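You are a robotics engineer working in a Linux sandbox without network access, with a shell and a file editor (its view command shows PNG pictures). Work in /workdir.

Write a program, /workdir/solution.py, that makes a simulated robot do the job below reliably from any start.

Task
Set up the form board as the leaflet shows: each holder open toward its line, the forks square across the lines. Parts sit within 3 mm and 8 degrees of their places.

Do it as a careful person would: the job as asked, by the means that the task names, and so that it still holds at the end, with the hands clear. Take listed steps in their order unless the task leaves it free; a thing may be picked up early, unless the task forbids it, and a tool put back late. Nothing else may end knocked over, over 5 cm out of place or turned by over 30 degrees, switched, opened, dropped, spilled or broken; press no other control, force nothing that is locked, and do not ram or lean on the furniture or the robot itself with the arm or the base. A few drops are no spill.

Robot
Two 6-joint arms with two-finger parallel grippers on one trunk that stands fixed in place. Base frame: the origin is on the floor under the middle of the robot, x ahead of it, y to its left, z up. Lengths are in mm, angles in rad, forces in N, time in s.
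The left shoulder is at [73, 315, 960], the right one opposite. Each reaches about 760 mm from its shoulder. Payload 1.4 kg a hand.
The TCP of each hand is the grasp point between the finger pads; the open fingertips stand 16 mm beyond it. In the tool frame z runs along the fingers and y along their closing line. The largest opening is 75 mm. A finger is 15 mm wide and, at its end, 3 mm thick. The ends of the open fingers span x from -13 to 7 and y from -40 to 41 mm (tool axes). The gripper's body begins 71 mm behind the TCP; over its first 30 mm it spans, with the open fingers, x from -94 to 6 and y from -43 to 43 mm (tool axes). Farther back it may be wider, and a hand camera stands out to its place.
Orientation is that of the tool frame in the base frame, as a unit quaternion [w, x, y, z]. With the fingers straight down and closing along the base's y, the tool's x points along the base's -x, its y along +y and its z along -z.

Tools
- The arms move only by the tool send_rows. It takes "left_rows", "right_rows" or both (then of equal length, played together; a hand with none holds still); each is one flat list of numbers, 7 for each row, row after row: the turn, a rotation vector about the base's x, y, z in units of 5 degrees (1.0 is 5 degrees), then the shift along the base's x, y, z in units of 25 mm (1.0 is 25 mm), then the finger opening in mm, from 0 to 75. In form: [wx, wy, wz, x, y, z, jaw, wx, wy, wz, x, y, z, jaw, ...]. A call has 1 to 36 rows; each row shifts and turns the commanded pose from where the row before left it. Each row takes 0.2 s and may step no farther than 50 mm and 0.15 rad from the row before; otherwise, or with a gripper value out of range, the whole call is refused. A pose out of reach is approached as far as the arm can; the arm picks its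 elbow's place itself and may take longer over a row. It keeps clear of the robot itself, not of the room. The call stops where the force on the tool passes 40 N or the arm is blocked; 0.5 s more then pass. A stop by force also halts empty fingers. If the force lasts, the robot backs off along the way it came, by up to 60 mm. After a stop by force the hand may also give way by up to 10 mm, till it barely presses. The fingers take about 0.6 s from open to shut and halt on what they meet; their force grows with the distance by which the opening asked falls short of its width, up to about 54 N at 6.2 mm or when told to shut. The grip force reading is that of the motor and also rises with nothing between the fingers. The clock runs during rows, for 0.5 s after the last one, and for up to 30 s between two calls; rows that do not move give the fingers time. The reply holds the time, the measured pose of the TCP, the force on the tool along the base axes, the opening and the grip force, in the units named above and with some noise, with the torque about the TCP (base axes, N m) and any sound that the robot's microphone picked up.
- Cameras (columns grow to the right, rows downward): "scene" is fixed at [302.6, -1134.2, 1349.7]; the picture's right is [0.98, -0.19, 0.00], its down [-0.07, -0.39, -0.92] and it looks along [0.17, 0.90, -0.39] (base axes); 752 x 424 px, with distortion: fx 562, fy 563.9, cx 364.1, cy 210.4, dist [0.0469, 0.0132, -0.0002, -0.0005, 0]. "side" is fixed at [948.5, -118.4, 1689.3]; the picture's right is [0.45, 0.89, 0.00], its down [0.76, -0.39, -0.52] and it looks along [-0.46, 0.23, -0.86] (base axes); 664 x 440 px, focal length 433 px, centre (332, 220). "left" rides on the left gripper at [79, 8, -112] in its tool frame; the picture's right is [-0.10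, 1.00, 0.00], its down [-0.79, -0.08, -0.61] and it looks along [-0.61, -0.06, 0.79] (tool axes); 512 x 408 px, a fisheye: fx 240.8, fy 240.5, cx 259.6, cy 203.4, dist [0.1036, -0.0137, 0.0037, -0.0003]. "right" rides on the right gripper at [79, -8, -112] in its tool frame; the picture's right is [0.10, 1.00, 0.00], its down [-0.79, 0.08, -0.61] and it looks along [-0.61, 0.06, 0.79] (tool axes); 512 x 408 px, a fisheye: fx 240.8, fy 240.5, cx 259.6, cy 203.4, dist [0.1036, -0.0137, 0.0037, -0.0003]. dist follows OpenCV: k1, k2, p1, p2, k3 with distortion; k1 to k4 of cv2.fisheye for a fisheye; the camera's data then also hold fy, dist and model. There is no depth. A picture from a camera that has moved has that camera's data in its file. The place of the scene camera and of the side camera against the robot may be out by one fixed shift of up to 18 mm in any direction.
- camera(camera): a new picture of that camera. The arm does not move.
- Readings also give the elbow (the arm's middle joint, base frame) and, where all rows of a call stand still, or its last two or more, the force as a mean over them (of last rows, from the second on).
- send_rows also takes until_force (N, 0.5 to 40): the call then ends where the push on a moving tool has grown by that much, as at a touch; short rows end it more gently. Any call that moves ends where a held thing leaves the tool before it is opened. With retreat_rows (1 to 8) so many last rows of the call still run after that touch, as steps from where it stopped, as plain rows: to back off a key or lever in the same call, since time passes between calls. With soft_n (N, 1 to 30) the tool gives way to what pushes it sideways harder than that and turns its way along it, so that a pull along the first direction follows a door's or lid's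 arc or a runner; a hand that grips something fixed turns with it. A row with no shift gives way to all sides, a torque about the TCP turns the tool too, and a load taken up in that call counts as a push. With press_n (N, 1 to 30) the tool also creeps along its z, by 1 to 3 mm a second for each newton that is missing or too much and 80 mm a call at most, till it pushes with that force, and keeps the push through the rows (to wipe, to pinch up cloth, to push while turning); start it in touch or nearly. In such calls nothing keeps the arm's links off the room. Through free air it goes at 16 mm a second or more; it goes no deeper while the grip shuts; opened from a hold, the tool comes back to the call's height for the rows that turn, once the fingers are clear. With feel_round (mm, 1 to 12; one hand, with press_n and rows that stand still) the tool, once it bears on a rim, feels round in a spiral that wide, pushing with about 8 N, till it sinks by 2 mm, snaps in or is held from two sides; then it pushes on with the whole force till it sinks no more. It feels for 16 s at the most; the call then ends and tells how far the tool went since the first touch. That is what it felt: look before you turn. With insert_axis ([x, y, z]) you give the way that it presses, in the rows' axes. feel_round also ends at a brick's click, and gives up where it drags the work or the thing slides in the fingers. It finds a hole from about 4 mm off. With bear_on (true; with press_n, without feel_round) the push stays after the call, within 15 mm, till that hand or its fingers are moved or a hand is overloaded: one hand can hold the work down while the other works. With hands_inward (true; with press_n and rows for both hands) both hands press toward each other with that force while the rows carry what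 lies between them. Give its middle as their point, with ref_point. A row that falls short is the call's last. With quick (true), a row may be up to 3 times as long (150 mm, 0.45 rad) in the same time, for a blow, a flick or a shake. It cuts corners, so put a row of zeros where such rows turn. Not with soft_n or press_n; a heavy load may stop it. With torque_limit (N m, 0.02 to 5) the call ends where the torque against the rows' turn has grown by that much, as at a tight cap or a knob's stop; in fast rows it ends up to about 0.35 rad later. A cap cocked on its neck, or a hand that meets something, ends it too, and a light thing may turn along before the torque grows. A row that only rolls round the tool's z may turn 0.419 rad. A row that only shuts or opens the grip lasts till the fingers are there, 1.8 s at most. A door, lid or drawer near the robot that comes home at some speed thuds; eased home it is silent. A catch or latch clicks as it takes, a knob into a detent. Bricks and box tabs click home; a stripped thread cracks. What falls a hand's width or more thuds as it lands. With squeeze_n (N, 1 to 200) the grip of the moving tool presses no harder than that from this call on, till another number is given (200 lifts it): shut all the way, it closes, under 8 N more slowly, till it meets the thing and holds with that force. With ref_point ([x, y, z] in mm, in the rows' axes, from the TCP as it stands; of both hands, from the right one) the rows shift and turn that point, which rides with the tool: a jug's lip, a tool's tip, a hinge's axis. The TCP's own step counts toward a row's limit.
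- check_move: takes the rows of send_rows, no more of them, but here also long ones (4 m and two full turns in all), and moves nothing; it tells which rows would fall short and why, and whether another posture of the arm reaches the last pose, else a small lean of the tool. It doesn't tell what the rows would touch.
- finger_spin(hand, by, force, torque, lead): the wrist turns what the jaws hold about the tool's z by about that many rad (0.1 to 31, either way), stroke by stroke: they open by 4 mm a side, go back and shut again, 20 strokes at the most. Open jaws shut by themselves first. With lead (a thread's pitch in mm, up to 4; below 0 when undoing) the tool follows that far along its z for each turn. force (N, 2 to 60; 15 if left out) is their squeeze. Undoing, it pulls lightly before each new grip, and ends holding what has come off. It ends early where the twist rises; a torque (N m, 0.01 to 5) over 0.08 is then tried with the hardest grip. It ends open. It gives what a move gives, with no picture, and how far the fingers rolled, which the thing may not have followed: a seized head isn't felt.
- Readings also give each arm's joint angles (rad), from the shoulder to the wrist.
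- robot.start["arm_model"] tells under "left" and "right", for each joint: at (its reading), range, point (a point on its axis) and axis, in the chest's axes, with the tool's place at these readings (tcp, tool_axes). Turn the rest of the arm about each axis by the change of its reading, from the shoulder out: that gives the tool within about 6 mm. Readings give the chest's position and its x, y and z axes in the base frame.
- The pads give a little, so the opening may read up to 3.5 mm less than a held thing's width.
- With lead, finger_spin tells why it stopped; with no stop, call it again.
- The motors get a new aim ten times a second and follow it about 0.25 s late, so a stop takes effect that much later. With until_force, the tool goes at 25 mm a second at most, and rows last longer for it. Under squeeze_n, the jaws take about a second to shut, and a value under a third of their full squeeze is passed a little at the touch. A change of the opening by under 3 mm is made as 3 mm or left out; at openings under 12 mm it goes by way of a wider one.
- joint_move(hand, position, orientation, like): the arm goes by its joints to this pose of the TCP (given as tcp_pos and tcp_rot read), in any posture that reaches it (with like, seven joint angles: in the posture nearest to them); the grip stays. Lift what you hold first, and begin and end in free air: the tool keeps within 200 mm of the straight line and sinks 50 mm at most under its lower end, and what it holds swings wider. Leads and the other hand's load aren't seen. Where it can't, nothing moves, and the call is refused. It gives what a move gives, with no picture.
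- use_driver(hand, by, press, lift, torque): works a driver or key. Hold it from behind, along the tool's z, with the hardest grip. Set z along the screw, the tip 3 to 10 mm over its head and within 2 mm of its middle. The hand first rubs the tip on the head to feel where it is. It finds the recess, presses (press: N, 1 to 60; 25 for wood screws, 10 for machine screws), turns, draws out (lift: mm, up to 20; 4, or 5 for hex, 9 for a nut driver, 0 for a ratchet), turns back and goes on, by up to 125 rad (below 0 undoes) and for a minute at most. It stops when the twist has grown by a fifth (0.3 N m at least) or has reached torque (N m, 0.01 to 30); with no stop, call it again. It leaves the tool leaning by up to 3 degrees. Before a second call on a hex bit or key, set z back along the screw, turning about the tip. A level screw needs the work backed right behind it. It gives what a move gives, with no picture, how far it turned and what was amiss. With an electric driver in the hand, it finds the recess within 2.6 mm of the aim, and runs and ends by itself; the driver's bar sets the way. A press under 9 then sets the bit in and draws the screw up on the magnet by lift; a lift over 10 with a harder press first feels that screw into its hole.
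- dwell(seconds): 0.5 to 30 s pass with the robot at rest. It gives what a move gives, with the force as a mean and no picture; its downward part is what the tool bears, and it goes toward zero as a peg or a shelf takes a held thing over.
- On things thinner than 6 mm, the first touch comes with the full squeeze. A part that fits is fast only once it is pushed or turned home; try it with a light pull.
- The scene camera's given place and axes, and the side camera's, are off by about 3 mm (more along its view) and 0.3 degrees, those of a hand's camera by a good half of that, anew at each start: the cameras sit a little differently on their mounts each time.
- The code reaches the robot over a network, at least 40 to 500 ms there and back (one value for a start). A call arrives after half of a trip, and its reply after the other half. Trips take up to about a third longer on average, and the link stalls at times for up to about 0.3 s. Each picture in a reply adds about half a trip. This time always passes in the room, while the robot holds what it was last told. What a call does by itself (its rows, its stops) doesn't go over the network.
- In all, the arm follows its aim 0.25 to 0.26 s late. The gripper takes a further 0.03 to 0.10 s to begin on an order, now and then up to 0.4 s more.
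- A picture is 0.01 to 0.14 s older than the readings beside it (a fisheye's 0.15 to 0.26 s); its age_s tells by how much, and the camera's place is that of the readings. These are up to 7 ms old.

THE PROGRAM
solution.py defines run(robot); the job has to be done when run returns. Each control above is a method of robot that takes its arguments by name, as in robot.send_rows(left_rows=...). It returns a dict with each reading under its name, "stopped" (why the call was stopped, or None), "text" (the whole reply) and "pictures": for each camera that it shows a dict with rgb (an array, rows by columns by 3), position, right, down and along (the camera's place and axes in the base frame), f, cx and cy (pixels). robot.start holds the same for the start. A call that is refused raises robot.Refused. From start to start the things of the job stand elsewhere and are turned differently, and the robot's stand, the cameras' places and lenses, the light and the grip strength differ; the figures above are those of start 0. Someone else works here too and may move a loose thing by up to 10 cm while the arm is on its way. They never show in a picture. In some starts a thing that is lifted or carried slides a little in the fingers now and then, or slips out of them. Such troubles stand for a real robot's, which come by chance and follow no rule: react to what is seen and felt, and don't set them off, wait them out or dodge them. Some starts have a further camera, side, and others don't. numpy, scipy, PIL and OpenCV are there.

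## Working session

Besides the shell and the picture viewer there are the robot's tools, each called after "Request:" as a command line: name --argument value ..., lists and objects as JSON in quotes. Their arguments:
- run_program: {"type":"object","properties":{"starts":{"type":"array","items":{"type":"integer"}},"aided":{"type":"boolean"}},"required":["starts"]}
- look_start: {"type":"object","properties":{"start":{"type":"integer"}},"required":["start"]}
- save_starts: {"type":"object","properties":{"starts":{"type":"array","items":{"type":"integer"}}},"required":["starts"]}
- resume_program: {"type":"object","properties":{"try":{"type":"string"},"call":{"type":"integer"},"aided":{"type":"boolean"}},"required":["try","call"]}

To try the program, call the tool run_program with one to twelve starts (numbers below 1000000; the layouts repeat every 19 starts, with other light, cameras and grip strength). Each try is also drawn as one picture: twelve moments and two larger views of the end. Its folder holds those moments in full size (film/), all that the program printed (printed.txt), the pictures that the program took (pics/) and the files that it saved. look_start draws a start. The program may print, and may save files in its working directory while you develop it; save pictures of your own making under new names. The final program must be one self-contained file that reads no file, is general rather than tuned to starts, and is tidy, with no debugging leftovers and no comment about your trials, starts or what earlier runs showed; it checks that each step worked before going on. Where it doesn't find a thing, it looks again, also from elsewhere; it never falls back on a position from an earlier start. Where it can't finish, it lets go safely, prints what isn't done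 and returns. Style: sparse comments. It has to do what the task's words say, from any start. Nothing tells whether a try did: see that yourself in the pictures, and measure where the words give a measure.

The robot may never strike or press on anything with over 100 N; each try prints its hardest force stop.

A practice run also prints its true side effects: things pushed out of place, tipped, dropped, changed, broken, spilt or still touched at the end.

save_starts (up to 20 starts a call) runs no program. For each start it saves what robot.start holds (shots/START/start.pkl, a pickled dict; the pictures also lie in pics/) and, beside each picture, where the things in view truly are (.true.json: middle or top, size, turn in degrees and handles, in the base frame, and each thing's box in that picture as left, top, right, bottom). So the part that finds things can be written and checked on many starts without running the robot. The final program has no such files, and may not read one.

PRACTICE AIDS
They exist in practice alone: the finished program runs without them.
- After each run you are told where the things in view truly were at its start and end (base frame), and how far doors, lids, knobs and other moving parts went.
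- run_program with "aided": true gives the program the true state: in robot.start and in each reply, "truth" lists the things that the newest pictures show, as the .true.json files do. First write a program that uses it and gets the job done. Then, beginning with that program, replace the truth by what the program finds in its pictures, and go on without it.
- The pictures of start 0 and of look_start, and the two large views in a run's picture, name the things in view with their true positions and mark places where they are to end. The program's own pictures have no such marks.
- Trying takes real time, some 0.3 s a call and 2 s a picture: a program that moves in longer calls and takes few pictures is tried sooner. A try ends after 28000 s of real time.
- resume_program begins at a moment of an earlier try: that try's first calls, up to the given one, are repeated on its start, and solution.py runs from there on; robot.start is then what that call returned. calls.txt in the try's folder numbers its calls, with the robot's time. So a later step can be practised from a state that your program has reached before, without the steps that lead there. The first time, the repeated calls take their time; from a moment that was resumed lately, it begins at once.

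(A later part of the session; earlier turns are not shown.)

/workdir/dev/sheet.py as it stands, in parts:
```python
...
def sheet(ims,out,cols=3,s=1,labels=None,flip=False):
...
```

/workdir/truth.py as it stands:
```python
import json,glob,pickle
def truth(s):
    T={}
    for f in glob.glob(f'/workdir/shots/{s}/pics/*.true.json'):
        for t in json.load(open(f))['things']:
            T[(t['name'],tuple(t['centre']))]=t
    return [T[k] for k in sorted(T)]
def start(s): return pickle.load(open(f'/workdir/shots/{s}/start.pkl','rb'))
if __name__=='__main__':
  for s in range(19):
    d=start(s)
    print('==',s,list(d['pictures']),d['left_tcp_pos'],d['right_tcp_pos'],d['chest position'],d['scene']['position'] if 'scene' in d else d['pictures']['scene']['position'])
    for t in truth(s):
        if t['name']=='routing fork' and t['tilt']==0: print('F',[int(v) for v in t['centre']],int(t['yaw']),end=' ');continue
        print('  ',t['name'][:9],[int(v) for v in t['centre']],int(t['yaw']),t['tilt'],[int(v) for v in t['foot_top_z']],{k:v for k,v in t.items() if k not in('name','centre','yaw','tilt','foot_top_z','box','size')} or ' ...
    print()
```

```bash
cd /workdir && cat dev/cal1.py dev/cal2.py dev/kin.py dev/board.py dev/sheet.py solution.py; python3 truth.py | head -150
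```

```text
from sol import *
import kin,board,pickle,time,sys
np.set_printoptions(precision=2,suppress=True,linewidth=170)
out=[]
for s in (1,2,3,7):
    L=pickle.load(open(f'../runs/007_start{s}/log.pkl','rb'));E={};lens={}
    for i,e in enumerate(L):
        h=e['h'];c=e['cam'];Tc=kin.cam_pose(c);Tt=kin.read_pose(e['r'],h);Tb=shift(-e['B'])@Tc
        if h not in lens: lens[h]=Lens(c)
        if h not in E: E[h]=inv(Tb)@board.pnp(c,Tb,board.HOLES3)[1]
        t=time.time();v=View(c,lens[h],inv(Tt)@Tc,Tb@E[h],e['r'][h+'_gripper_width']);t1=time.time()
        v.register((.05,10),(10,6,4,2,2))
        if v.marks<0.4*v.expected: v.T=board.pnp(c,Tb,board.HOLES3)[1];v.register((.05,10),(4,2,2))
        if i%6==0 or v.marks<0.5*v.expected: print(s,i,h,int(v.marks),v.expected,'%.2f %.2f %.2f'%(np.median(abs(v.miss)),t1-t,time.time()-t1),v.tool[:3,3]+e['B']-Tt[:3,3],np.degrees(rotvec(Tt[:3,:3].T@v.tool[:3,:3])))
        out.append(dict(s=s,h=h,T=v.T,info=v.information,Tc=Tc,Tt=Tt,B=e['B'],q0=e['q0'],qc=e['qc'],marks=v.marks,exp=v.expected,i=i))
pickle.dump(out,open('cal.pkl','wb'))
from sol import *
import pickle
np.set_printoptions(precision=1,suppress=True,linewidth=190)
D=pickle.load(open('cal.pkl','rb'))
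def torque(side,q):
    T,P,A=forward(side,q)
    m=[(1,1.5,(P[:,1]+P[:,2])/2),(2,1.0,(P[:,2]+P[:,3])/2),(3,.47,(P[:,3]+P[:,4])/2),(4,.4,P[:,4]),(5,.7,carry(T,[-40,0,-95]))]
    tau=np.zeros(q.shape)
    for j,mass,c in m:
        for i in range(j+1): tau[:,i]+=(np.cross(c-P[:,i],[0,0,-9.81*mass/1000])*A[:,i]).sum(1)
    return tau
for s in (1,2,3,7):
  for h in SIDE:
    E=[d for d in D if d['s']==s and d['h']==h and d['marks']>80];side=SIDE[h];root=np.array([60,300*side,960.])
    Tt=np.array([d['Tt'] for d in E]);Tc=np.array([d['Tc'] for d in E]);C=inv(Tt)@Tc;C=pose(Rotation.from_matrix(C[:,:3,:3]).mean().as_matrix(),C[:,:3,3].mean(0))
    q=inverse(side,shift(-root)@Tc@inv(C));To=np.array([d['T'] for d in E]);B=E[0]['B']
    dirn=np.clip((np.array([d['qc']-d['q0'] for d in E]))/0.02,-1,1);tau=torque(side,q);lag=np.array([d['qc'] for d in E])-q
    def model(x,use):
        dq=x[:6]+x[6:12]*tau+use[0]*x[12:18]*dirn*(np.abs(tau)<use[1])+use[2]*x[30:36]*np.tanh(tau/0.05)+use[3]*x[36:42]*lag*100
        T=shift(root-B)@twist(x[18:24]*[1e-3,1e-3,1e-3,1,1,1])@forward(side,q+dq*1e-3)[0]@C@twist(x[24:30]*[1e-3,1e-3,1e-3,1,1,1])
        return T
    pr=np.r_[[40]*6,[10]*6,[10]*6,[3]*3,[1]*3,[3]*3,[2]*3,[10]*6,[10]*6]
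    def err(x,use):
        T=model(x,use)@inv(C);O=To@inv(C)
        return np.c_[rotvec(O[:,:3,:3]@T[:,:3,:3].transpose(0,2,1))*200,O[:,:3,3]-T[:,:3,3]]
    for use in [(0,0,0,0),(1,99,0,0),(1,99,1,0),(1,.15,1,0),(1,.15,1,1)]:
        r=least_squares(lambda x:np.r_[err(x,use).ravel()/.4,x/pr],np.zeros(42),loss='soft_l1');e=err(r.x,use)
        print(s,h,use,len(E),np.round(np.sqrt((e**2).mean(0)),2).tolist())
    x=r.x;print('   off',x[:6],'comp',x[6:12],'dir',x[12:18],'\n   sgn',x[30:36],'lag',x[36:],'base',x[18:24],'mount',x[24:30])
print(tau[:5])
import numpy as np, cv2
from scipy.spatial.transform import Rotation as Ro
PI=np.pi
def rot(v): return cv2.Rodrigues(np.asarray(v,float))[0]
def rvec(R): return Ro.from_matrix(R).as_rotvec()
def pose(R=None,p=(0,0,0)):
    T=np.eye(4)
    if R is not None: T[:3,:3]=R
    T[:3,3]=p
    return T
def inv(T): return pose(T[:3,:3].T,-T[:3,:3].T@T[:3,3])
def tf(T,P): return np.asarray(P)@T[:3,:3].T+T[:3,3]
def unit(v): v=np.asarray(v,float); return v/np.linalg.norm(v)
SG={'left':1,'right':-1}
Q0=np.array([0,0,PI/2,PI/2,PI/2,0])
LO=np.array([-2.583,-1.536,0.035,-1.536,0.035,-2.059]);HI=np.array([3.019,2.059,3.054,1.536,3.107,2.059])
def axes(h):
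    s=SG[h]
    P=np.array([[60,0,0],[80,0,0],[80,0,264],[325,0,324],[325,0,250],[325,0,250.]])+[0,300*s,960]
    A=np.array([[0,0,-s],[0,1,0],[0,1,0],[0,1,0],[s,0,0],[0,0,s]],float)
    return P,A,pose(np.diag([-1.,1,-1]),[281,300*s,1043.7])
def fk(h,q,full=False):
    P,A,T0=axes(h);T=np.eye(4);ps=[];ax=[]
    for i in range(6):
        ps.append(tf(T,P[i]));ax.append(T[:3,:3]@A[i])
        R=rot(A[i]*(q[i]-Q0[i]));T=T@pose(R,P[i]-R@P[i])
    return (T@T0,np.array(ps),np.array(ax)) if full else T@T0
def ik(h,T):
    s=SG[h];R=T[:3,:3]
    W=T[:3,3]-166.3*R[:,2]-44*R[:,0]-[60,300*s,960]
    a=np.arctan2(W[1],W[0]);r=np.hypot(W[0],W[1])-20
    M=rot([0,0,-a])@R@np.diag([-1.,1,-1])
    ph,b,c=Ro.from_matrix(M).as_euler('YXZ')
    x=r+74*np.sin(ph);z=W[2]+74*np.cos(ph)
    L=np.hypot(245,60);d2=x*x+z*z
    ce=(d2-264**2-L*L)/(2*264*L)
    if abs(ce)>1: return None
    e=np.arccos(ce)
    q2=np.arctan2(x,z)-np.arctan2(L*np.sin(e),264+L*np.cos(e))
    q3=e+np.arctan2(60,245)
    return np.array([-s*a,q2,q3,ph+PI-q2-q3,PI/2+s*b,s*c])
def ok(q,m=0.02): return q is not None and (q>LO+m).all() and (q<HI-m).all()
def tool(h,p,tilt=0,roll=0,side=0):
    """tilt outward, roll relative to the arm plane (deg)"""
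    a=np.arctan2(p[1]-300*SG[h],p[0]-60)
    R=rot([0,0,a])@rot([0,-np.radians(tilt),0])@rot([np.radians(side),0,0])@rot([0,0,np.radians(roll)])@np.diag([-1.,1,-1])
    return pose(R,p)
def read_pose(r,h):
    q=r[h+'_tcp_rot'];return pose(Ro.from_quat([*q[1:],q[0]]).as_matrix(),r[h+'_tcp_pos'])
def read_q(r,h): return np.delete(r[h+'_joint angles'],2)
def cam_pose(c):
    M=np.array([c['right'],c['down'],c['along']]).T;u,_,v=np.linalg.svd(M)
    return pose(u@v,c['position'])
def project(c,T,P):
    X=tf(inv(T),P);k=c.get('dist',np.zeros(5))
    if c.get('model')=='fisheye':
        r=np.hypot(X[...,0],X[...,1])+1e-9;t=np.arctan2(r,X[...,2]);t2=t*t
        s=t*(1+t2*(k[0]+t2*(k[1]+t2*(k[2]+t2*k[3]))))/r
        x,y=X[...,0]*s,X[...,1]*s
    else:
        x,y=X[...,0]/X[...,2],X[...,1]/X[...,2];r2=x*x+y*y
        s=1+r2*(k[0]+r2*(k[1]+r2*k[4]))
        x,y=x*s+2*k[2]*x*y+k[3]*(r2+2*x*x),y*s+k[2]*(r2+2*y*y)+2*k[3]*x*y
    return np.stack([x*c['f']+c['cx'],y*c.get('fy',c['f'])+c['cy']],-1)
def rays(c,uv):
    uv=np.asarray(uv,float);k=c.get('dist',np.zeros(5))
    x=(uv[...,0]-c['cx'])/c['f'];y=(uv[...,1]-c['cy'])/c.get('fy',c['f']);d=np.hypot(x,y)+1e-12;t=d.copy()
    if c.get('model')=='fisheye':
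        for _ in range(12):
            t2=t*t;t=d/(1+t2*(k[0]+t2*(k[1]+t2*(k[2]+t2*k[3]))))
        return np.stack([x/d*np.sin(t),y/d*np.sin(t),np.cos(t)],-1)
    for _ in range(12):
        t2=t*t;t=d/(1+t2*(k[0]+t2*(k[1]+t2*k[4])))
    v=np.stack([x/d*t,y/d*t,np.ones_like(t)],-1);return v/np.linalg.norm(v,axis=-1,keepdims=True)
class Mover:
    def __init__(s,robot):
        s.robot=robot;s.r=robot.start;s.jaw={'left':75,'right':75};s.log=[]
    def T(s,h): return read_pose(s.r,h)
    def send(s,h,Ts,jaw=None,**kw):
        if jaw is not None: s.jaw[h]=jaw
        cur=s.T(h);rows=[]
        for T in Ts:
            w=rvec(T[:3,:3]@cur[:3,:3].T);d=T[:3,3]-cur[:3,3]
            n=int(max(1,np.ceil(np.linalg.norm(w)/0.14),np.ceil(np.linalg.norm(d)/45)))
            rows+=[[*(w/n/np.radians(5)),*(d/n/25),s.jaw[h]]]*n;cur=T
        for i in range(0,len(rows),36):
            s.r=s.robot.send_rows(**{h+'_rows':[float(x) for r in rows[i:i+36] for x in r]},**kw)
            if s.r['stopped']: print('stopped',s.r['stopped']);break
        return s.r
    def goq(s,h,T,jaw=None):
        q1=ik(h,T)
        if not ok(q1): print('unreachable',h,T[:3,3],q1);return False
        q0=read_q(s.r,h);T0=s.T(h)
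        n=int(max(1,np.abs(q1-q0).max()/0.11,np.linalg.norm(T[:3,3]-T0[:3,3])/35))+1
        s.send(h,[fk(h,q0+(q1-q0)*k/n) for k in range(1,n+1)],jaw);return True
    def shot(s,h,tag=''):
        s.r=s.robot.dwell(seconds=0.5)
        c=s.robot.camera(camera=h)['pictures'][h]
        s.log.append(dict(tag=tag,h=h,cam=c,r={k:v for k,v in s.r.items() if k not in('pictures',)}));return c
from kin import *
from scipy import ndimage as ndi
from scipy.optimize import least_squares
HOLES=np.array([(0,214),(0,186),(132,70),(104,70),(-90,-188),(-90,-216),(70.1,-190.1),(89.9,-209.9),
 (0,140),(66,70),(0,-75),(35,-155),(-90,-105),(0,22),(-90,-148),(25,94),(-27,-12),(-55,-61),(29,-108),
 (80,150),(85,-10),(100,-70),(-75,35)]+[(u,v) for u in range(-125,126,50) for v in(308,362)]+[(u,v) for u in(86,22,-42,-106) for v in(-306,-334)],float)
HOLES3=np.c_[HOLES,[-2.5]*23+[0]*20]
def refine(c,T,P,thrs=(6,4,2.5,1.5)):
    from scipy.spatial import cKDTree
    b=blobs(c['rgb']);tr=cKDTree(b);T2=T
    for thr in thrs:
        d,j=tr.query(project(c,T2,P));m=d<thr
        if m.sum()<4: break
        f=lambda x:np.r_[(project(c,T2@delta(x),P[m])-b[j[m]]).ravel(),((T2@delta(x))[:3,3]-T[:3,3])/30]
        T2=T2@delta(least_squares(f,np.zeros(6),x_scale=[.01]*3+[1]*3,loss='soft_l1',f_scale=.4).x)
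    return T2,m.sum(),np.sqrt(np.mean(d[m]**2))
def dark(rgb,k=21):
    g=cv2.GaussianBlur(rgb.astype(np.float32).mean(2),(0,0),0.6)
    w=cv2.morphologyEx(g,cv2.MORPH_CLOSE,cv2.getStructuringElement(cv2.MORPH_ELLIPSE,(k,k)))
    return (w-g)/(w+1)*(w>0.45*np.percentile(w,90))
def blobs(rgb):
    D=dark(rgb,25);out=[]
    lab,n=ndi.label(D>0.5)
    for i,s in enumerate(ndi.find_objects(lab)):
        m=lab[s]==i+1;a=m.sum()
        if a<4 or a>350 or max(m.shape)>2.8*min(m.shape) or a<0.55*m.size: continue
        y,x=ndi.center_of_mass(m*(D[s]-0.4));out.append((x+s[1].start,y+s[0].start))
    return np.array(out)
def delta(x): return pose(rot(x[:3]),x[3:6])
def pnp(c,T,P):
    from scipy.spatial import cKDTree
    b=blobs(c['rgb']);tr=cKDTree(b);best=None
    g=np.radians(np.arange(-9,9.1,1));cands=[]
    for a in g:
        for e in g:
            for r in g[::2]:
                T2=T@pose(rot([a,e,r]));d,_=tr.query(project(c,T2,P));cands.append((np.exp(-(d/5)**2).sum(),T2))
    cands.sort(key=lambda t:-t[0])
    for _,T2 in cands[:15]:
        for thr in (10,7,4,2.5):
            d,j=tr.query(project(c,T2,P));m=d<thr
            if m.sum()<4: break
            f=lambda x:np.r_[(project(c,T2@delta(x),P[m])-b[j[m]]).ravel(),((T2@delta(x))[:3,3]-T[:3,3])/30]
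            T2=T2@delta(least_squares(f,np.zeros(6),x_scale=[.01]*3+[1]*3,loss='soft_l1').x)
        d,j=tr.query(project(c,T2,P));sc=np.exp(-(d/1.5)**2).sum()
        if best is None or sc>best[0]: best=(sc,T2,d<2.5,b[j])
    return best
import sys,pickle,cv2,numpy as np
def sheet(ims,out,cols=3,s=1,labels=None,flip=False):
    o=[]
    for i,im in enumerate(ims):
        if flip: im=im[::-1,::-1]
        im=cv2.resize(np.ascontiguousarray(im[...,::-1]),None,fx=s,fy=s,interpolation=cv2.INTER_CUBIC if s>=1 else cv2.INTER_AREA)
        cv2.putText(im,str(labels[i] if labels else i),(3,16),0,.55,(0,255,255),2);o.append(im)
    H=max(a.shape[0] for a in o);W=max(a.shape[1] for a in o)
    o=[cv2.copyMakeBorder(a,0,H-a.shape[0],0,W-a.shape[1],0) for a in o]
    while len(o)%cols:o.append(np.zeros_like(o[0]))
    cv2.imwrite(out,np.vstack([np.hstack(o[i:i+cols]) for i in range(0,len(o),cols)]))
if __name__=='__main__':
    L=pickle.load(open(sys.argv[1],'rb'));idx=eval(sys.argv[2])
    sheet([L[i]['cam']['rgb'] for i in idx],sys.argv[3],int(sys.argv[4]),float(sys.argv[5]),list(idx),True)
import sys,pickle; sys.path.insert(0,'/workdir/dev')
from kin import *
import time
def run(robot):
    t0=time.time()
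    f=min(tuple(t['centre']) for t in robot.start['truth'] if t['name']=='routing fork');B=np.array([f[0]-25,f[1]-308,760.])
    cmd={h:read_pose(robot.start,h) for h in SG};log=[];jaw={h:75. for h in SG}
    rng=np.random.default_rng(int(B[0]+B[1]))
    def send(h,qs):
        rows=[]
        for q in qs:
            T=fk(h,q);c=cmd[h]
            rows+=[*(rvec(T[:3,:3]@c[:3,:3].T)/np.radians(5)),*((T[:3,3]-c[:3,3])/25),jaw[h]];cmd[h]=T
        for i in range(0,len(rows),252): r=robot.send_rows(**{h+'_rows':[float(x) for x in rows[i:i+252]]})
        if r['stopped']: print(r['stopped'])
        return r
    def path(h,q1):
        q0=ik(h,cmd[h]);a,b=fk(h,q0),fk(h,q1)
        n=int(max(np.abs(q1-q0).sum()/0.14,np.linalg.norm(a[:3,3]-b[:3,3])/35))+2
        return [q0+(q1-q0)*k/n for k in range(1,n+1)]
    G=np.array([[0,40,16],[0,-40,16],[-94,60,-60],[-94,-60,-60],[100,20,-112],[100,-20,-112],[79,0,-98],[7,62,-48],[7,-62,-48]])
    def safe(h,q):
        P=tf(fk(h,q),G);return P[:,2].min()>838 and P[:,0].max()<B[0]+170 and P[:,0].min()>170
    for h in SG: send(h,path(h,ik(h,tool(h,[270,560*SG[h],1000],15))))
    for h in SG:
        n=0
        for _ in range(20000):
            p=B+[rng.uniform(-140,130),rng.uniform(-260,260),rng.uniform(95,170)]
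            T=tool(h,p,rng.uniform(-15,45),rng.uniform(-105,105),rng.uniform(-30,30));q=ik(h,T)
            if not ok(q,.08): continue
            cam=tf(T,[79,0,-112]);d=T[:3,:3]@[-.3,0,.95];X=cam+d*(760-cam[2])/d[2]-B
            if d[2]>-.6 or abs(X[0])>110 or abs(X[1])>210: continue
            qs=path(h,q)
            if not all(safe(h,x) for x in qs[2:]): continue
            q0=ik(h,cmd[h]);jaw[h]=float(rng.choice([75,45,20]))
            r=send(h,qs+[q,q]);c=robot.camera(camera=h)['pictures'][h]
            log.append(dict(h=h,cam=c,r={k:v for k,v in r.items() if k not in('pictures','truth')},q0=q0,qc=q,B=B));n+=1
            if n==30: break
        send(h,path(h,ik(h,tool(h,tf(cmd[h],[0,0,0])*[.8,1,0]+[0,0,980],35))))
        send(h,path(h,ik(h,tool(h,[270,560*SG[h],1000],15))))
    pickle.dump(log,open('log.pkl','wb'));print(time.ctime(t0),time.ctime())
== 0 ['scene', 'right', 'left', 'side'] [194.7, 519.8, 1006.5] [271.6, -11.1, 960.5] [-0.0, -0.0, 960.0] [  302.6 -1134.2  1349.7]
   clip nest [317, 233, 762] 98 0 [740, 784] 
   clip nest [558, 355, 762] 20 0 [740, 784] 
   connector [316, -229, 758] -95 90 [740, 776] 
   connector [488, -338, 762] -26 0 [740, 784] 
   connector [583, -333, 762] 29 0 [740, 784] 
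   connector [662, -292, 762] 150 0 [740, 784] 
   guide pos [328, 132, 776] -19 0 [740, 813] 
   guide pos [332, 428, 776] 52 0 [740, 813] 
   guide pos [362, 567, 776] 36 0 [740, 813] 
   guide pos [677, 539, 776] 107 0 [740, 813] 
F [535, 408, 783] -90 F [535, 462, 783] -90 F [585, 408, 783] -90 F [585, 462, 783] -90 F [635, 462, 783] -90 
== 1 ['scene', 'right', 'left', 'side'] [231.8, 495.4, 987.8] [265.4, -67.6, 1003.5] [-0.1, -0.2, 959.8] [ 175.4 -980.2 1112.5]
   clip nest [386, 362, 762] -42 0 [740, 784] 
   clip nest [467, 330, 762] -110 0 [740, 784] 
   connector [244, -375, 762] 107 0 [740, 784] 
   connector [257, -538, 762] -3 0 [740, 784] 
   connector [340, -489, 758] 107 42 [730, 786] 
   connector [583, -301, 763] 126 90 [740, 786] 
   guide pos [233, 186, 776] 87 0 [740, 813] 
   guide pos [614, 166, 776] 83 0 [740, 813] 
   guide pos [617, 113, 776] -49 0 [740, 813] 
   guide pos [707, 108, 776] -157 0 [740, 813] 
F [435, 208, 783] -90 F [435, 262, 783] -90 F [485, 208, 783] -90 F [485, 262, 783] -90 F [535, 262, 783] -90 
== 2 ['scene', 'right', 'left', 'side'] [344.8, 346.5, 959.5] [271.6, 14.4, 960.4] [-0.1, 0.0, 959.8] [-512.9 1344.4 1521.6]
   clip nest [353, 472, 762] 175 0 [740, 784] 
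   clip nest [556, 443, 762] 14 0 [740, 784] 
   connector [279, -246, 758] 58 42 [730, 786] 
   connector [287, -360, 762] 123 0 [740, 784] 
   connector [446, -455, 762] 104 0 [740, 784] 
   connector [630, -314, 758] -96 90 [740, 776] 
   guide pos [280, 149, 776] 86 0 [740, 813] 
   guide pos [476, 443, 777] -26 0 [740, 813] 
   guide pos [506, 273, 760] -172 62 [731, 789] 
   guide pos [600, 273, 760] -90 62 [734, 786] 
F [485, 308, 783] -90 F [485, 362, 783] -90 F [535, 308, 783] -96 F [535, 362, 783] -90 F [585, 362, 783] -90 
== 3 ['scene', 'right', 'left', 'side'] [210.8, 516.0, 990.8] [269.9, -42.2, 959.3] [0.0, -0.1, 960.0] [ 342.5 -958.3 1191.6]
   clip nest [714, 158, 762] 51 0 [740, 784] 
   clip nest [744, 338, 762] -105 0 [740, 784] 
   connector [289, -447, 762] 60 0 [740, 784] 
   connector [302, -312, 758] -172 42 [730, 786] 
   connector [377, -491, 762] -26 0 [740, 784] 
   connector [477, -307, 758] -1 42 [730, 786] 
   guide pos [279, 144, 776] 62 0 [740, 813] 
   guide pos [351, 450, 777] 137 0 [740, 813] 
   guide pos [443, 223, 760] -23 62 [731, 788] 
   guide pos [670, 231, 776] -15 0 [740, 813] 
F [485, 258, 783] -90 F [485, 312, 783] -90 F [535, 258, 783] -90 F [535, 312, 783] -90 F [585, 312, 783] -90 
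== 4 ['scene', 'right', 'left', 'side'] [230.1, 607.5, 960.9] [271.7, -21.3, 960.6] [0.0, 0.1, 960.1] [ 355.2 -893.1 1137.5]
   clip nest [293, 172, 762] -163 0 [740, 784] 
   clip nest [645, 463, 762] -30 0 [740, 784] 
   connector [320, -388, 762] -123 0 [740, 784] 
   connector [447, -333, 764] 79 9 [738, 790] 
   connector [525, -208, 758] 175 42 [730, 786] 
   connector [691, -327, 762] 5 0 [740, 784] 
   guide pos [272, 262, 776] -171 0 [740, 813] 
   guide pos [273, 124, 776] 159 0 [740, 813] 
   guide pos [280, 530, 776] -45 0 [740, 813] 
   guide pos [655, 232, 776] -88 0 [740, 813] 
F [485, 358, 783] -90 F [485, 412, 783] -90 F [535, 358, 783] -90 F [535, 412, 783] -90 F [585, 412, 783] -90 
== 5 ['scene', 'right', 'left', 'side'] [223.1, 507.9, 1020.8] [271.3, -33.5, 959.7] [-0.0, -0.0, 960.0] [  -14.6 -1240.6  1255.8]
   clip nest [277, 188, 762] 82 0 [740, 784] 
   clip nest [446, 217, 762] 139 0 [740, 784] 
   connector [281, -291, 762] -67 0 [740, 784] 
   connector [399, -499, 762] 161 0 [740, 784] 
   connector [500, -484, 762] 106 0 [740, 784] 
   connector [577, -317, 767] -113 4 [743, 791] 
   guide pos [278, 130, 776] 178 0 [740, 813] 
   guide pos [449, 404, 776] -116 0 [740, 813] 
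   guide pos [523, 202, 776] 109 0 [740, 813] 
   guide pos [622, 153, 776] -33 0 [740, 813] 
F [485, 258, 783] -90 F [485, 312, 783] -90 F [535, 258, 783] -90 F [535, 312, 783] -90 F [585, 312, 783] -90 
== 6 ['scene', 'right', 'left', 'side'] [245.8, 481.6, 959.3] [261.9, -80.5, 990.1] [0.0, -0.0, 959.9] [ 215.5 -956.3 1298.7]
   clip nest [315, 343, 762] 17 0 [740, 784] 
   clip nest [483, 359, 762] 35 0 [740, 784] 
   connector [470, -547, 762] -100 0 [740, 784] 
   connector [555, -564, 762] 18 0 [740, 784] 
   connector [567, -362, 768] 117 0 [746, 790] 
   connector [635, -460, 762] 114 0 [740, 784] 
   guide pos [398, 173, 760] 8 62 [734, 786] 
   guide pos [518, 155, 776] 127 0 [740, 813] 
   guide pos [627, 129, 776] 33 0 [740, 813] 
   guide pos [655, 229, 776] 3 0 [740, 813] 
F [485, 208, 783] -90 F [485, 262, 783] -90 F [535, 208, 783] -90 F [535, 262, 783] -90 F [585, 262, 783] -90 
== 7 ['scene', 'right', 'left', 'side'] [237.7, 495.1, 980.9] [315.3, -108.1, 960.1] [-0.0, 0.1, 960.0] [  258.2 -1001.5  1217.6]
   clip nest [278, 274, 762] 99 0 [740, 784] 
   clip nest [412, 159, 762] -125 0 [740, 784] 
   connector [260, -359, 758] 127 90 [740, 776] 
   connector [277, -234, 758] -30 42 [730, 786] 
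   connector [546, -527, 762] -60 0 [740, 784] 
   connector [653, -316, 758] 105 90 [740, 776] 
   guide pos [296, 124, 776] -132 0 [740, 813] 
   guide pos [532, 305, 776] 106 0 [740, 813] 
   guide pos [549, 362, 777] -169 0 [740, 813] 
   guide pos [628, 119, 776] 146 0 [740, 813] 
F [485, 208, 783] -90 F [485, 262, 783] -90 F [535, 208, 783] -90 F [535, 262, 783] -90 F [585, 262, 783] -90 
== 8 ['scene', 'right', 'left', 'side'] [303.8, 254.7, 1003.1] [270.6, -5.5, 959.4] [0.0, -0.1, 959.9] [   65.3 -1244.6  1286.9]
   clip nest [270, 357, 752] 60 90 [736, 767] 
   clip nest [462, 210, 762] 157 0 [740, 784] 
   connector [387, -309, 768] 35 0 [746, 790] 
   connector [458, -459, 762] -178 0 [740, 784] 
   connector [510, -310, 767] 78 3 [743, 790] 
   connector [616, -437, 762] -3 0 [740, 784] 
   guide pos [336, 211, 777] -75 0 [740, 813] 
   guide pos [546, 209, 776] 25 0 [740, 813] 
   guide pos [594, 343, 780] 175 0 [744, 817] 
   guide pos [663, 186, 776] 157 0 [740, 813] 
F [485, 258, 783] -90 F [485, 312, 783] -90 F [535, 258, 783] -90 F [535, 312, 783] -90 F [585, 312, 783] -90 
== 9 ['scene', 'right', 'left', 'side'] [230.4, 500.2, 994.2] [289.9, -422.6, 957.5] [0.0, -0.0, 960.1] [ 323.2 -979.2 1068.3]
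   clip nest [246, 124, 762] -111 0 [740, 784] 
   clip nest [570, 224, 762] 67 0 [740, 784] 
   connector [251, -497, 762] 158 0 [740, 784] 
   connector [361, -359, 758] -1 42 [730, 786] 
   connector [609, -310, 758] -109 90 [740, 776] 
   connector [701, -376, 762] -82 0 [740, 784] 
   guide pos [274, 327, 776] -34 0 [740, 813] 
   guide pos [336, 346, 776] -152 0 [740, 813] 
   guide pos [467, 369, 776] -86 0 [740, 813] 
   guide pos [578, -58, 776] -129 0 [740, 813] 
F [435, 208, 783] -90 F [435, 262, 783] -90 F [485, 208, 783] -90 F [485, 262, 783] -90 F [535, 262, 783] -90 
== 10 ['scene', 'right', 'left', 'side'] [279.6, 571.4, 960.8] [317.2, -100.9, 960.4] [-0.0, 0.1, 959.9] [ 216.4 -921.3 1281.1]
   clip nest [282, 276, 762] 14 0 [740, 784] 
   clip nest [511, 395, 762] 45 0 [740, 784] 
   connector [278, -294, 758] -110 42 [730, 786] 
   connector [311, -454, 758] -14 90 [740, 776] 
   connector [400, -513, 762] -123 0 [740, 784] 
   connector [596, -463, 762] 171 0 [740, 784] 
   form boar [738, -25, 873] -83 0 [740, 1005] 
   guide pos [270, 156, 776] 149 0 [740, 813] 
   guide pos [274, 105, 776] -171 0 [740, 813] 
   guide pos [634, 369, 776] -135 0 [740, 813] 
   guide pos [679, 268, 776] 110 0 [740, 813] 
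F [485, 258, 783] -90 F [485, 312, 783] -90 F [535, 258, 783] -90 F [535, 312, 783] -90 F [585, 312, 783] -90 
== 11 ['scene', 'right', 'left', 'side'] [304.8, 306.0, 990.4] [268.9, -46.4, 960.5] [0.1, -0.1, 960.3] [ 100.6  831.  1123.3]
   clip nest [370, 150, 762] -167 0 [740, 784] 
   clip nest [454, 416, 762] -32 0 [740, 784] 
   connector [377, -222, 758] -36 42 [730, 786] 
   connector [381, -306, 762] 53 0 [740, 784] 
   connector [510, -317, 763] -23 26 [733, 793] 
   connector [761, -109, 758] -97 90 [740, 776] 
   guide pos [382, 251, 776] 98 0 [740, 813] 
   guide pos [422, 364, 776] 169 0 [740, 813] 
   guide pos [510, 208, 776] -47 0 [740, 813] 
   guide pos [531, 419, 776] 56 0 [740, 813] 
F [585, 258, 783] -90 F [585, 312, 783] -90 F [635, 258, 783] -90 F [635, 312, 783] -90 F [685, 312, 783] -90 
== 12 ['scene', 'right', 'left', 'side'] [194.9, 521.3, 984.4] [303.5, -386.3, 956.2] [-0.0, -0.0, 960.0] [  32. 1257. 1187.]
   clip nest [495, 220, 762] -46 0 [740, 784] 
   clip nest [537, 412, 762] 71 0 [740, 784] 
   connector [238, -458, 762] 29 0 [740, 784] 
   connector [367, -474, 762] 3 0 [740, 784] 
```

View /workdir/start0/pics/000_scene.png

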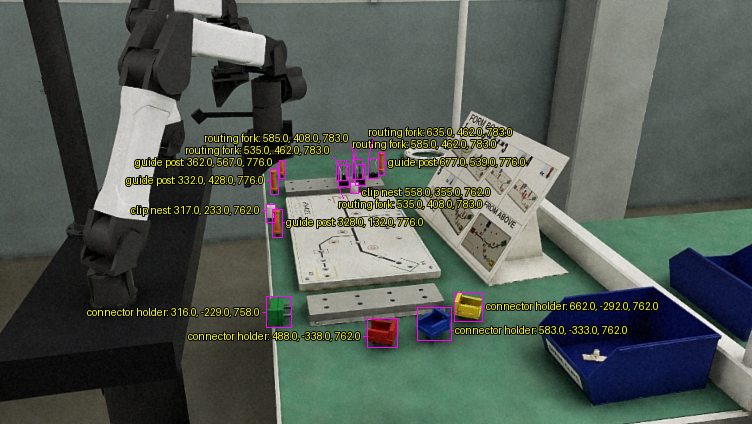

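View /workdir/start0/pics/000_side.png

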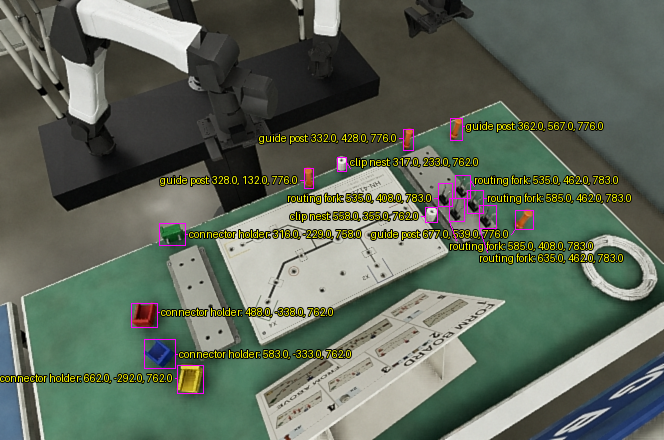

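```bash
cd /workdir && python3 dev/sheet.py runs/004_start0/log.pkl "range(27)" v/s.png 6 0.5; python3 truth.py | tail -95; python3 -c "
import json,glob
print(open(glob.glob('shots/0/pics/*side*.true.json')[0]).read()[:3000])"
```

```text
   clip nest [370, 150, 762] -167 0 [740, 784] 
   clip nest [454, 416, 762] -32 0 [740, 784] 
   connector [377, -222, 758] -36 42 [730, 786] 
   connector [381, -306, 762] 53 0 [740, 784] 
   connector [510, -317, 763] -23 26 [733, 793] 
   connector [761, -109, 758] -97 90 [740, 776] 
   guide pos [382, 251, 776] 98 0 [740, 813] 
   guide pos [422, 364, 776] 169 0 [740, 813] 
   guide pos [510, 208, 776] -47 0 [740, 813] 
   guide pos [531, 419, 776] 56 0 [740, 813] 
F [585, 258, 783] -90 F [585, 312, 783] -90 F [635, 258, 783] -90 F [635, 312, 783] -90 F [685, 312, 783] -90 
== 12 ['scene', 'right', 'left', 'side'] [194.9, 521.3, 984.4] [303.5, -386.3, 956.2] [-0.0, -0.0, 960.0] [  32. 1257. 1187.]
   clip nest [495, 220, 762] -46 0 [740, 784] 
   clip nest [537, 412, 762] 71 0 [740, 784] 
   connector [238, -458, 762] 29 0 [740, 784] 
   connector [367, -474, 762] 3 0 [740, 784] 
   connector [475, -308, 758] -180 42 [730, 786] 
   connector [560, -402, 762] -31 0 [740, 784] 
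   guide pos [191, 199, 776] -176 0 [740, 813] 
   guide pos [360, 390, 749] -97 91 [739, 759] 
   guide pos [360, 441, 776] 117 0 [740, 813] 
   guide pos [435, 430, 776] 26 0 [740, 813] 
F [385, 258, 783] -90 F [385, 312, 783] -90 F [435, 258, 783] -90 F [435, 312, 783] -90 F [485, 312, 783] -90 
== 13 ['scene', 'right', 'left', 'side'] [226.4, 499.9, 1019.3] [265.9, -53.0, 960.6] [0.0, 0.1, 959.9] [  291.5 -1313.   1419.6]
   clip nest [332, 143, 762] -92 0 [740, 784] 
   clip nest [593, 162, 753] -2 78 [733, 773] 
   connector [331, -200, 762] -132 0 [740, 784] 
   connector [411, -358, 758] 178 42 [730, 786] 
   connector [457, -564, 762] -174 0 [740, 784] 
   connector [543, -545, 762] 33 0 [740, 784] 
   guide pos [341, 184, 776] -63 0 [740, 813] 
   guide pos [488, 409, 776] -12 0 [740, 813] 
   guide pos [500, 338, 749] 15 91 [736, 763] 
   guide pos [586, 348, 776] 82 0 [740, 813] 
F [535, 208, 783] -90 F [535, 262, 783] -90 F [585, 208, 783] -90 F [585, 262, 783] -90 F [635, 262, 783] -90 
== 14 ['scene', 'right', 'left', 'side'] [252.2, 593.7, 961.4] [272.7, -21.3, 959.7] [0.2, 0.0, 960.0] [ 246.7 -808.6 1305.6]
   clip nest [469, 312, 753] 90 78 [737, 769] 
   clip nest [531, 312, 753] 20 78 [733, 773] 
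   connector [453, -414, 762] 144 0 [740, 784] 
   connector [474, -346, 762] -90 0 [740, 784] 
   connector [572, -218, 767] -121 5 [742, 791] 
   connector [737, -281, 762] 135 0 [740, 784] 
   guide pos [341, 175, 776] -32 0 [740, 813] 
   guide pos [410, 310, 767] -93 85 [754, 779] 
   guide pos [532, 551, 776] -22 0 [740, 813] 
   guide pos [720, 443, 776] -142 0 [740, 813] 
F [535, 358, 783] -90 F [535, 412, 783] -90 F [585, 358, 783] -90 F [585, 412, 783] -90 F [635, 412, 783] -90 
== 15 ['scene', 'right', 'left', 'side'] [261.4, 461.7, 1007.3] [311.3, -117.6, 987.5] [0.0, -0.1, 960.1] [ -37.5 -919.9 1216.8]
   clip nest [294, 299, 762] 109 0 [740, 784] 
   clip nest [561, 313, 762] -52 0 [740, 784] 
   connector [282, -389, 758] -17 42 [730, 786] 
   connector [288, -230, 765] -170 14 [736, 793] 
   connector [356, -409, 758] 179 42 [730, 786] 
   connector [562, -537, 762] 59 0 [740, 784] 
   guide pos [403, 291, 776] 34 0 [740, 813] 
   guide pos [500, 304, 776] -170 0 [740, 813] 
   guide pos [627, -140, 777] -111 0 [740, 813] 
   guide pos [678, 39, 776] -110 0 [740, 813] 
F [485, 158, 783] -90 F [485, 212, 783] -90 F [535, 158, 783] -90 F [535, 212, 783] -90 F [585, 212, 783] -90 
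== 16 ['scene', 'right', 'left', 'side'] [187.4, 625.8, 961.0] [268.5, 53.3, 960.3] [0.1, 0.0, 959.9] [ 385.8 -805.7 1123.9]
   clip nest [223, 139, 762] 120 0 [740, 784] 
   clip nest [285, 362, 753] -169 79 [733, 773] 
   connector [270, -328, 762] -74 0 [740, 784] 
   connector [420, -312, 762] -177 0 [740, 784] 
   connector [507, -317, 758] 154 90 [740, 776] 
   connector [609, -115, 758] 80 90 [740, 776] 
   guide pos [229, 199, 776] -119 0 [740, 813] 
   guide pos [246, 522, 777] 121 0 [740, 813] 
   guide pos [419, 533, 749] 92 91 [739, 759] 
   guide pos [694, 467, 776] -158 0 [740, 813] 
F [435, 408, 783] -90 F [435, 462, 783] -90 F [485, 408, 783] -90 F [485, 462, 783] -90 F [535, 462, 783] -90 
== 17 ['scene', 'right', 'left', 'side'] [273.8, 575.3, 960.6] [268.8, -53.8, 1001.2] [-0.1, 0.1, 960.2] [ 816.5 -824.4 1190.3]
   clip nest [300, 214, 762] -25 0 [740, 784] 
   clip nest [461, 350, 762] -112 0 [740, 784] 
   connector [288, -364, 762] -157 0 [740, 784] 
   connector [358, -480, 762] -52 0 [740, 784] 
   connector [517, -310, 761] 0 33 [733, 790] 
   connector [637, -396, 762] -31 0 [740, 784] 
   guide pos [280, 154, 776] -144 0 [740, 813] 
   guide pos [288, 271, 776] -7 0 [740, 813] 
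   guide pos [583, 203, 761] 1 67 [738, 785] 
   guide pos [718, 340, 776] 168 0 [740, 813] 
F [485, 258, 783] -90 F [485, 312, 783] -90 F [535, 258, 783] -90 F [535, 312, 783] -90 F [585, 312, 783] -90 
== 18 ['scene', 'right', 'left', 'side'] [330.1, 218.1, 959.9] [319.4, -100.3, 959.8] [-0.1, -0.1, 960.0] [ 146.7 1195.2 1127.1]
   clip nest [330, 273, 762] -93 0 [740, 784] 
   clip nest [667, 239, 762] -165 0 [740, 784] 
   connector [263, -260, 758] 107 90 [740, 776] 
   connector [322, -525, 758] -27 42 [730, 786] 
   connector [467, -568, 762] 99 0 [740, 784] 
   connector [724, -405, 762] -63 0 [740, 784] 
   guide pos [326, 318, 777] 122 0 [740, 813] 
   guide pos [438, 302, 776] -78 0 [740, 813] 
   guide pos [554, 311, 777] -105 0 [740, 813] 
   guide pos [580, 115, 757] 59 69 [732, 783] 
F [485, 158, 783] -90 F [485, 212, 783] -90 F [535, 158, 783] -90 F [535, 212, 783] -90 F [585, 212, 783] -90 
{"time_s": 0.0, "things": [{"name": "clip nest", "centre": [317.0, 233.0, 762.0], "size": [23.0, 23.0, 44.0], "yaw": 98.0, "tilt": 0, "foot_top_z": [740.0, 784.0], "box": [337, 157, 346, 171]}, {"name": "clip nest", "centre": [558.0, 355.0, 762.0], "size": [23.0, 23.0, 44.0], "yaw": 20.0, "tilt": 0, "foot_top_z": [740.0, 784.0], "box": [425, 207, 437, 222]}, {"name": "guide post", "centre": [362.0, 567.0, 776.0], "size": [19.0, 19.0, 73.0], "yaw": 36.0, "tilt": 0, "foot_top_z": [740.0, 813.0], "box": [450, 118, 462, 140]}, {"name": "guide post", "centre": [328.0, 132.0, 776.0], "size": [19.0, 19.0, 73.0], "yaw": -19.0, "tilt": 0, "foot_top_z": [740.0, 813.0], "box": [304, 168, 313, 188]}, {"name": "guide post", "centre": [677.0, 539.0, 776.0], "size": [19.0, 19.0, 73.0], "yaw": 107.0, "tilt": 0, "foot_top_z": [740.0, 813.0], "box": [515, 210, 533, 229]}, {"name": "guide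 post", "centre": [332.0, 428.0, 776.0], "size": [19.0, 19.0, 73.0], "yaw": 52.0, "tilt": 0, "foot_top_z": [740.0, 813.0], "box": [403, 129, 413, 150]}, {"name": "routing fork", "centre": [535.0, 462.0, 783.0], "size": [14.0, 30.0, 75.0], "yaw": -90.0, "tilt": 0, "foot_top_z": [746.0, 821.0], "box": [455, 175, 470, 198]}, {"name": "routing fork", "centre": [535.0, 408.0, 783.0], "size": [14.0, 30.0, 75.0], "yaw": -90.0, "tilt": 0, "foot_top_z": [746.0, 821.0], "box": [438, 183, 452, 206]}, {"name": "routing fork", "centre": [585.0, 462.0, 783.0], "size": [14.0, 30.0, 75.0], "yaw": -90.0, "tilt": 0, "foot_top_z": [746.0, 821.0], "box": [467, 190, 483, 213]}, {"name": "routing fork", "centre": [585.0, 408.0, 783.0], "size": [14.0, 30.0, 75.0], "yaw": -90.0, "tilt": 0, "foot_top_z": [746.0, 821.0], "box": [449, 198, 464, 221]}, {"name": "routing fork", "centre": [635.0, 462.0, 783.0], "size": [14.0, 30.0, 75.0], "yaw": -90.0, "tilt": 0, "foot_top_z": [746.0, 821.0], "box": [479, 205, 496, 228]}, {"name": "connector holder", "centre": [488.0, -338.0, 762.0], "size": [46.0, 36.0, 44.0], "yaw": -26.0, "tilt": 0, "foot_top_z": [740.0, 784.0], "box": [131, 303, 157, 327]}, {"name": "connector holder", "centre": [583.0, -333.0, 762.0], "size": [46.0, 36.0, 44.0], "yaw": 29.0, "tilt": 0, "foot_top_z": [740.0, 784.0], "box": [144, 339, 175, 368]}, {"name": "connector holder", "centre": [662.0, -292.0, 762.0], "size": [46.0, 36.0, 44.0], "yaw": 150.0, "tilt": 0, "foot_top_z": [740.0, 784.0], "box": [177, 365, 203, 393]}, {"name": "connector holder", "centre": [316.0, -229.0, 758.0], "size": [46.0, 36.0, 44.0], "yaw": -95.0, "tilt": 90, "foot_top_z": [740.0, 776.0], "box": [159, 223, 185, 245]}]}
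```

View /workdir/v/s.png

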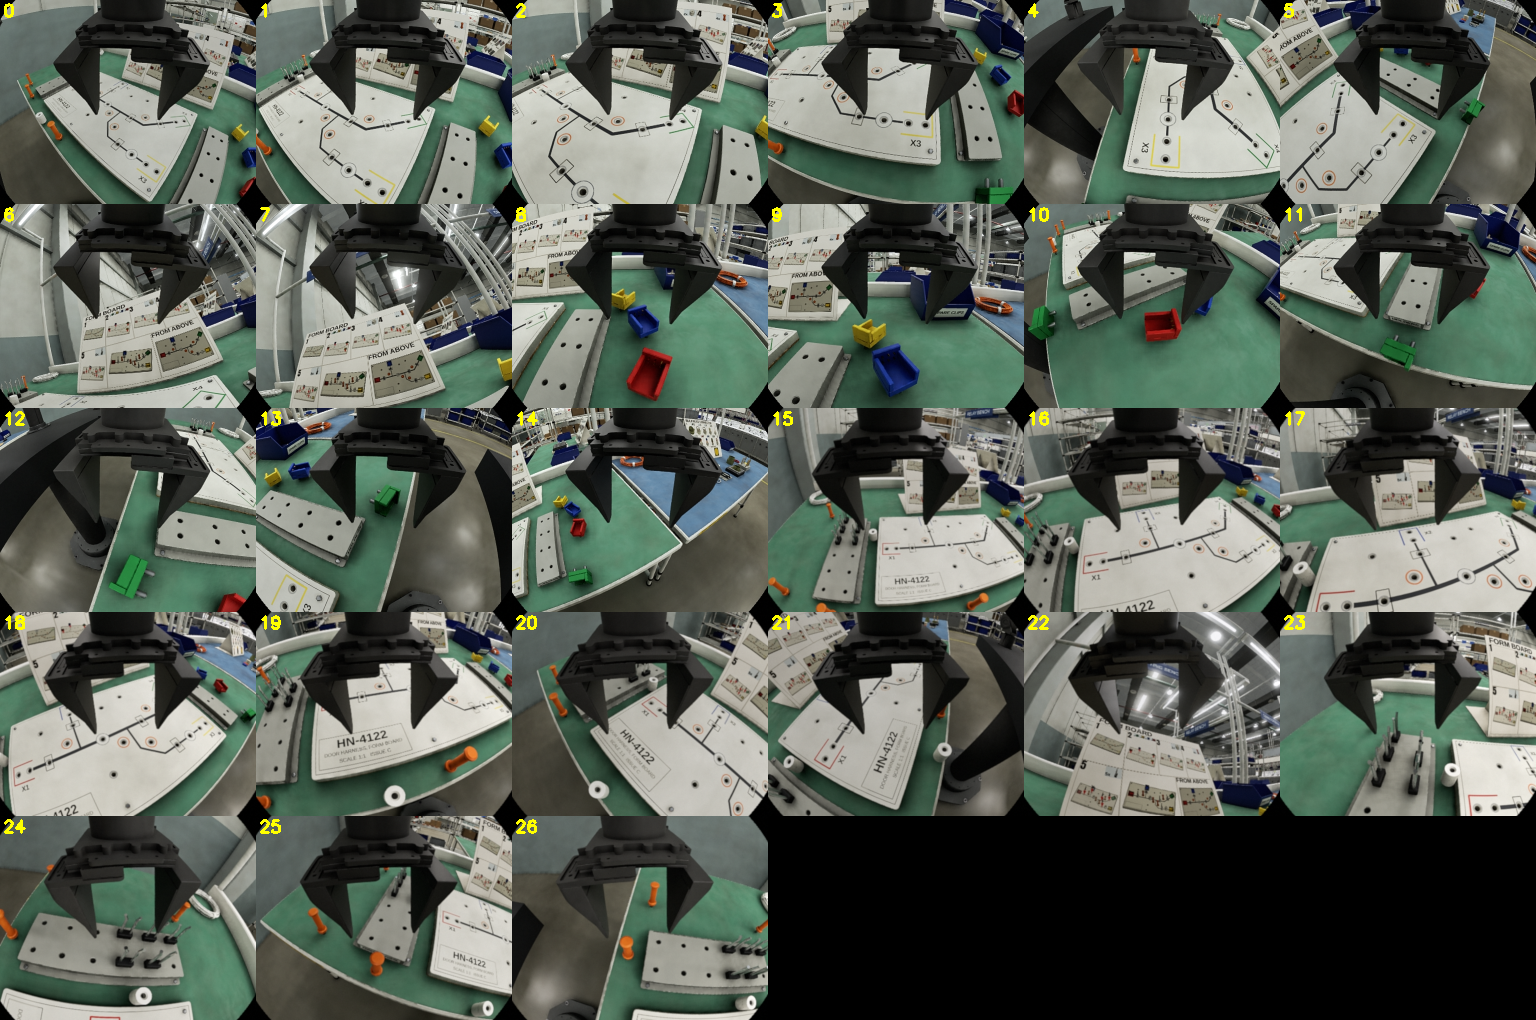

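```bash
cd /workdir/dev && cat > z1.py <<'E'
import pickle,numpy as np
from sheet import sheet
L=pickle.load(open('../runs/004_start0/log.pkl','rb'))
print({k:v for k,v in L[0]['cam'].items() if k!='rgb'});print(L[0]['r'])
C=[(8,275,335),(8,262,235),(9,255,330),(9,205,258),(10,278,240),(11,238,295),(12,255,340),(19,415,295),(19,278,360),(23,240,320),(24,280,260),(25,240,295),(25,125,210),(24,280,358),(23,345,315)]
ims=[]
for i,x,y in C:
    im=np.pad(L[i]['cam']['rgb'][::-1,::-1],((60,60),(60,60),(0,0)));ims.append(im[y:y+120,x:x+120])
sheet(ims,'../v/s.png',5,2.8,[c[0] for c in C])
E
python3 z1.py
```

```text
{'position': array([ 316.2, -119.7, 1019.9]), 'right': array([-0.6633,  0.748 , -0.0214]), 'down': array([0.4451, 0.4174, 0.7922]), 'along': array([ 0.6016,  0.516 , -0.6098]), 'f': 240.8, 'cx': 259.6, 'cy': 203.4, 'fy': 240.5, 'dist': array([ 0.1036, -0.0137,  0.0037, -0.0003]), 'model': 'fisheye', 'age_s': 0.173}
{'stopped': None, 'text': 'clock: 5.7\nleft_tcp_pos: [247.0, 556.1, 1000.2]\nleft_tcp_rot: [0.111, -0.443, 0.888, 0.058]\nleft_contact_force: [-0.7, -2.5, -2.6]\nleft_mean force: [-1.27, -2.92, -1.49]\nleft_moment: [-0.01, 0.08, -0.05]\nleft_gripper_width: 75.0\nleft_grip_force: 0.1\nleft_joint angles: [-0.939, 0.108, 0.0, 1.618, 1.164, 1.571, -0.012]\nleft_elbow: [89.1, 338.9, 1222.0]\nright_tcp_pos: [396.1, -50.4, 931.4]\nright_tcp_rot: [0.121, -0.308, 0.943, 0.042]\nright_contact_force: [-3.3, -2.1, -0.8]\nright_mean force: [-3.36, -1.46, -0.74]\nright_moment: [-0.03, 0.04, -0.04]\nright_gripper_width: 75.0\nright_grip_force: 0.1\nright_joint angles: [0.637, 0.508, 0.0, 1.365, 1.012, 1.569, 0.007]\nright_elbow: [179.0, -212.0, 1190.8]\nchest position: [-0.0, -0.0, 960.0]\nchest axes: [[1.0, 0.0, 0.0], [0.0, 1.0, 0.0], [0.0, 0.0, 1.0]]', 'clock': 5.7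, 'left_tcp_pos': [247.0, 556.1, 1000.2], 'left_tcp_rot': [0.111, -0.443, 0.888, 0.058], 'left_contact_force': [-0.7, -2.5, -2.6], 'left_mean force': [-1.27, -2.92, -1.49], 'left_moment': [-0.01, 0.08, -0.05], 'left_gripper_width': 75.0, 'left_grip_force': 0.1, 'left_joint angles': [-0.939, 0.108, 0.0, 1.618, 1.164, 1.571, -0.012], 'left_elbow': [89.1, 338.9, 1222.0], 'right_tcp_pos': [396.1, -50.4, 931.4], 'right_tcp_rot': [0.121, -0.308, 0.943, 0.042], 'right_contact_force': [-3.3, -2.1, -0.8], 'right_mean force': [-3.36, -1.46, -0.74], 'right_moment': [-0.03, 0.04, -0.04], 'right_gripper_width': 75.0, 'right_grip_force': 0.1, 'right_joint angles': [0.637, 0.508, 0.0, 1.365, 1.012, 1.569, 0.007], 'right_elbow': [179.0, -212.0, 1190.8], 'chest position': [-0.0, -0.0, 960.0], 'chest axes': [[1.0, 0.0, 0.0], [0.0, 1.0, 0.0], [0.0, 0.0, 1.0]]}
```

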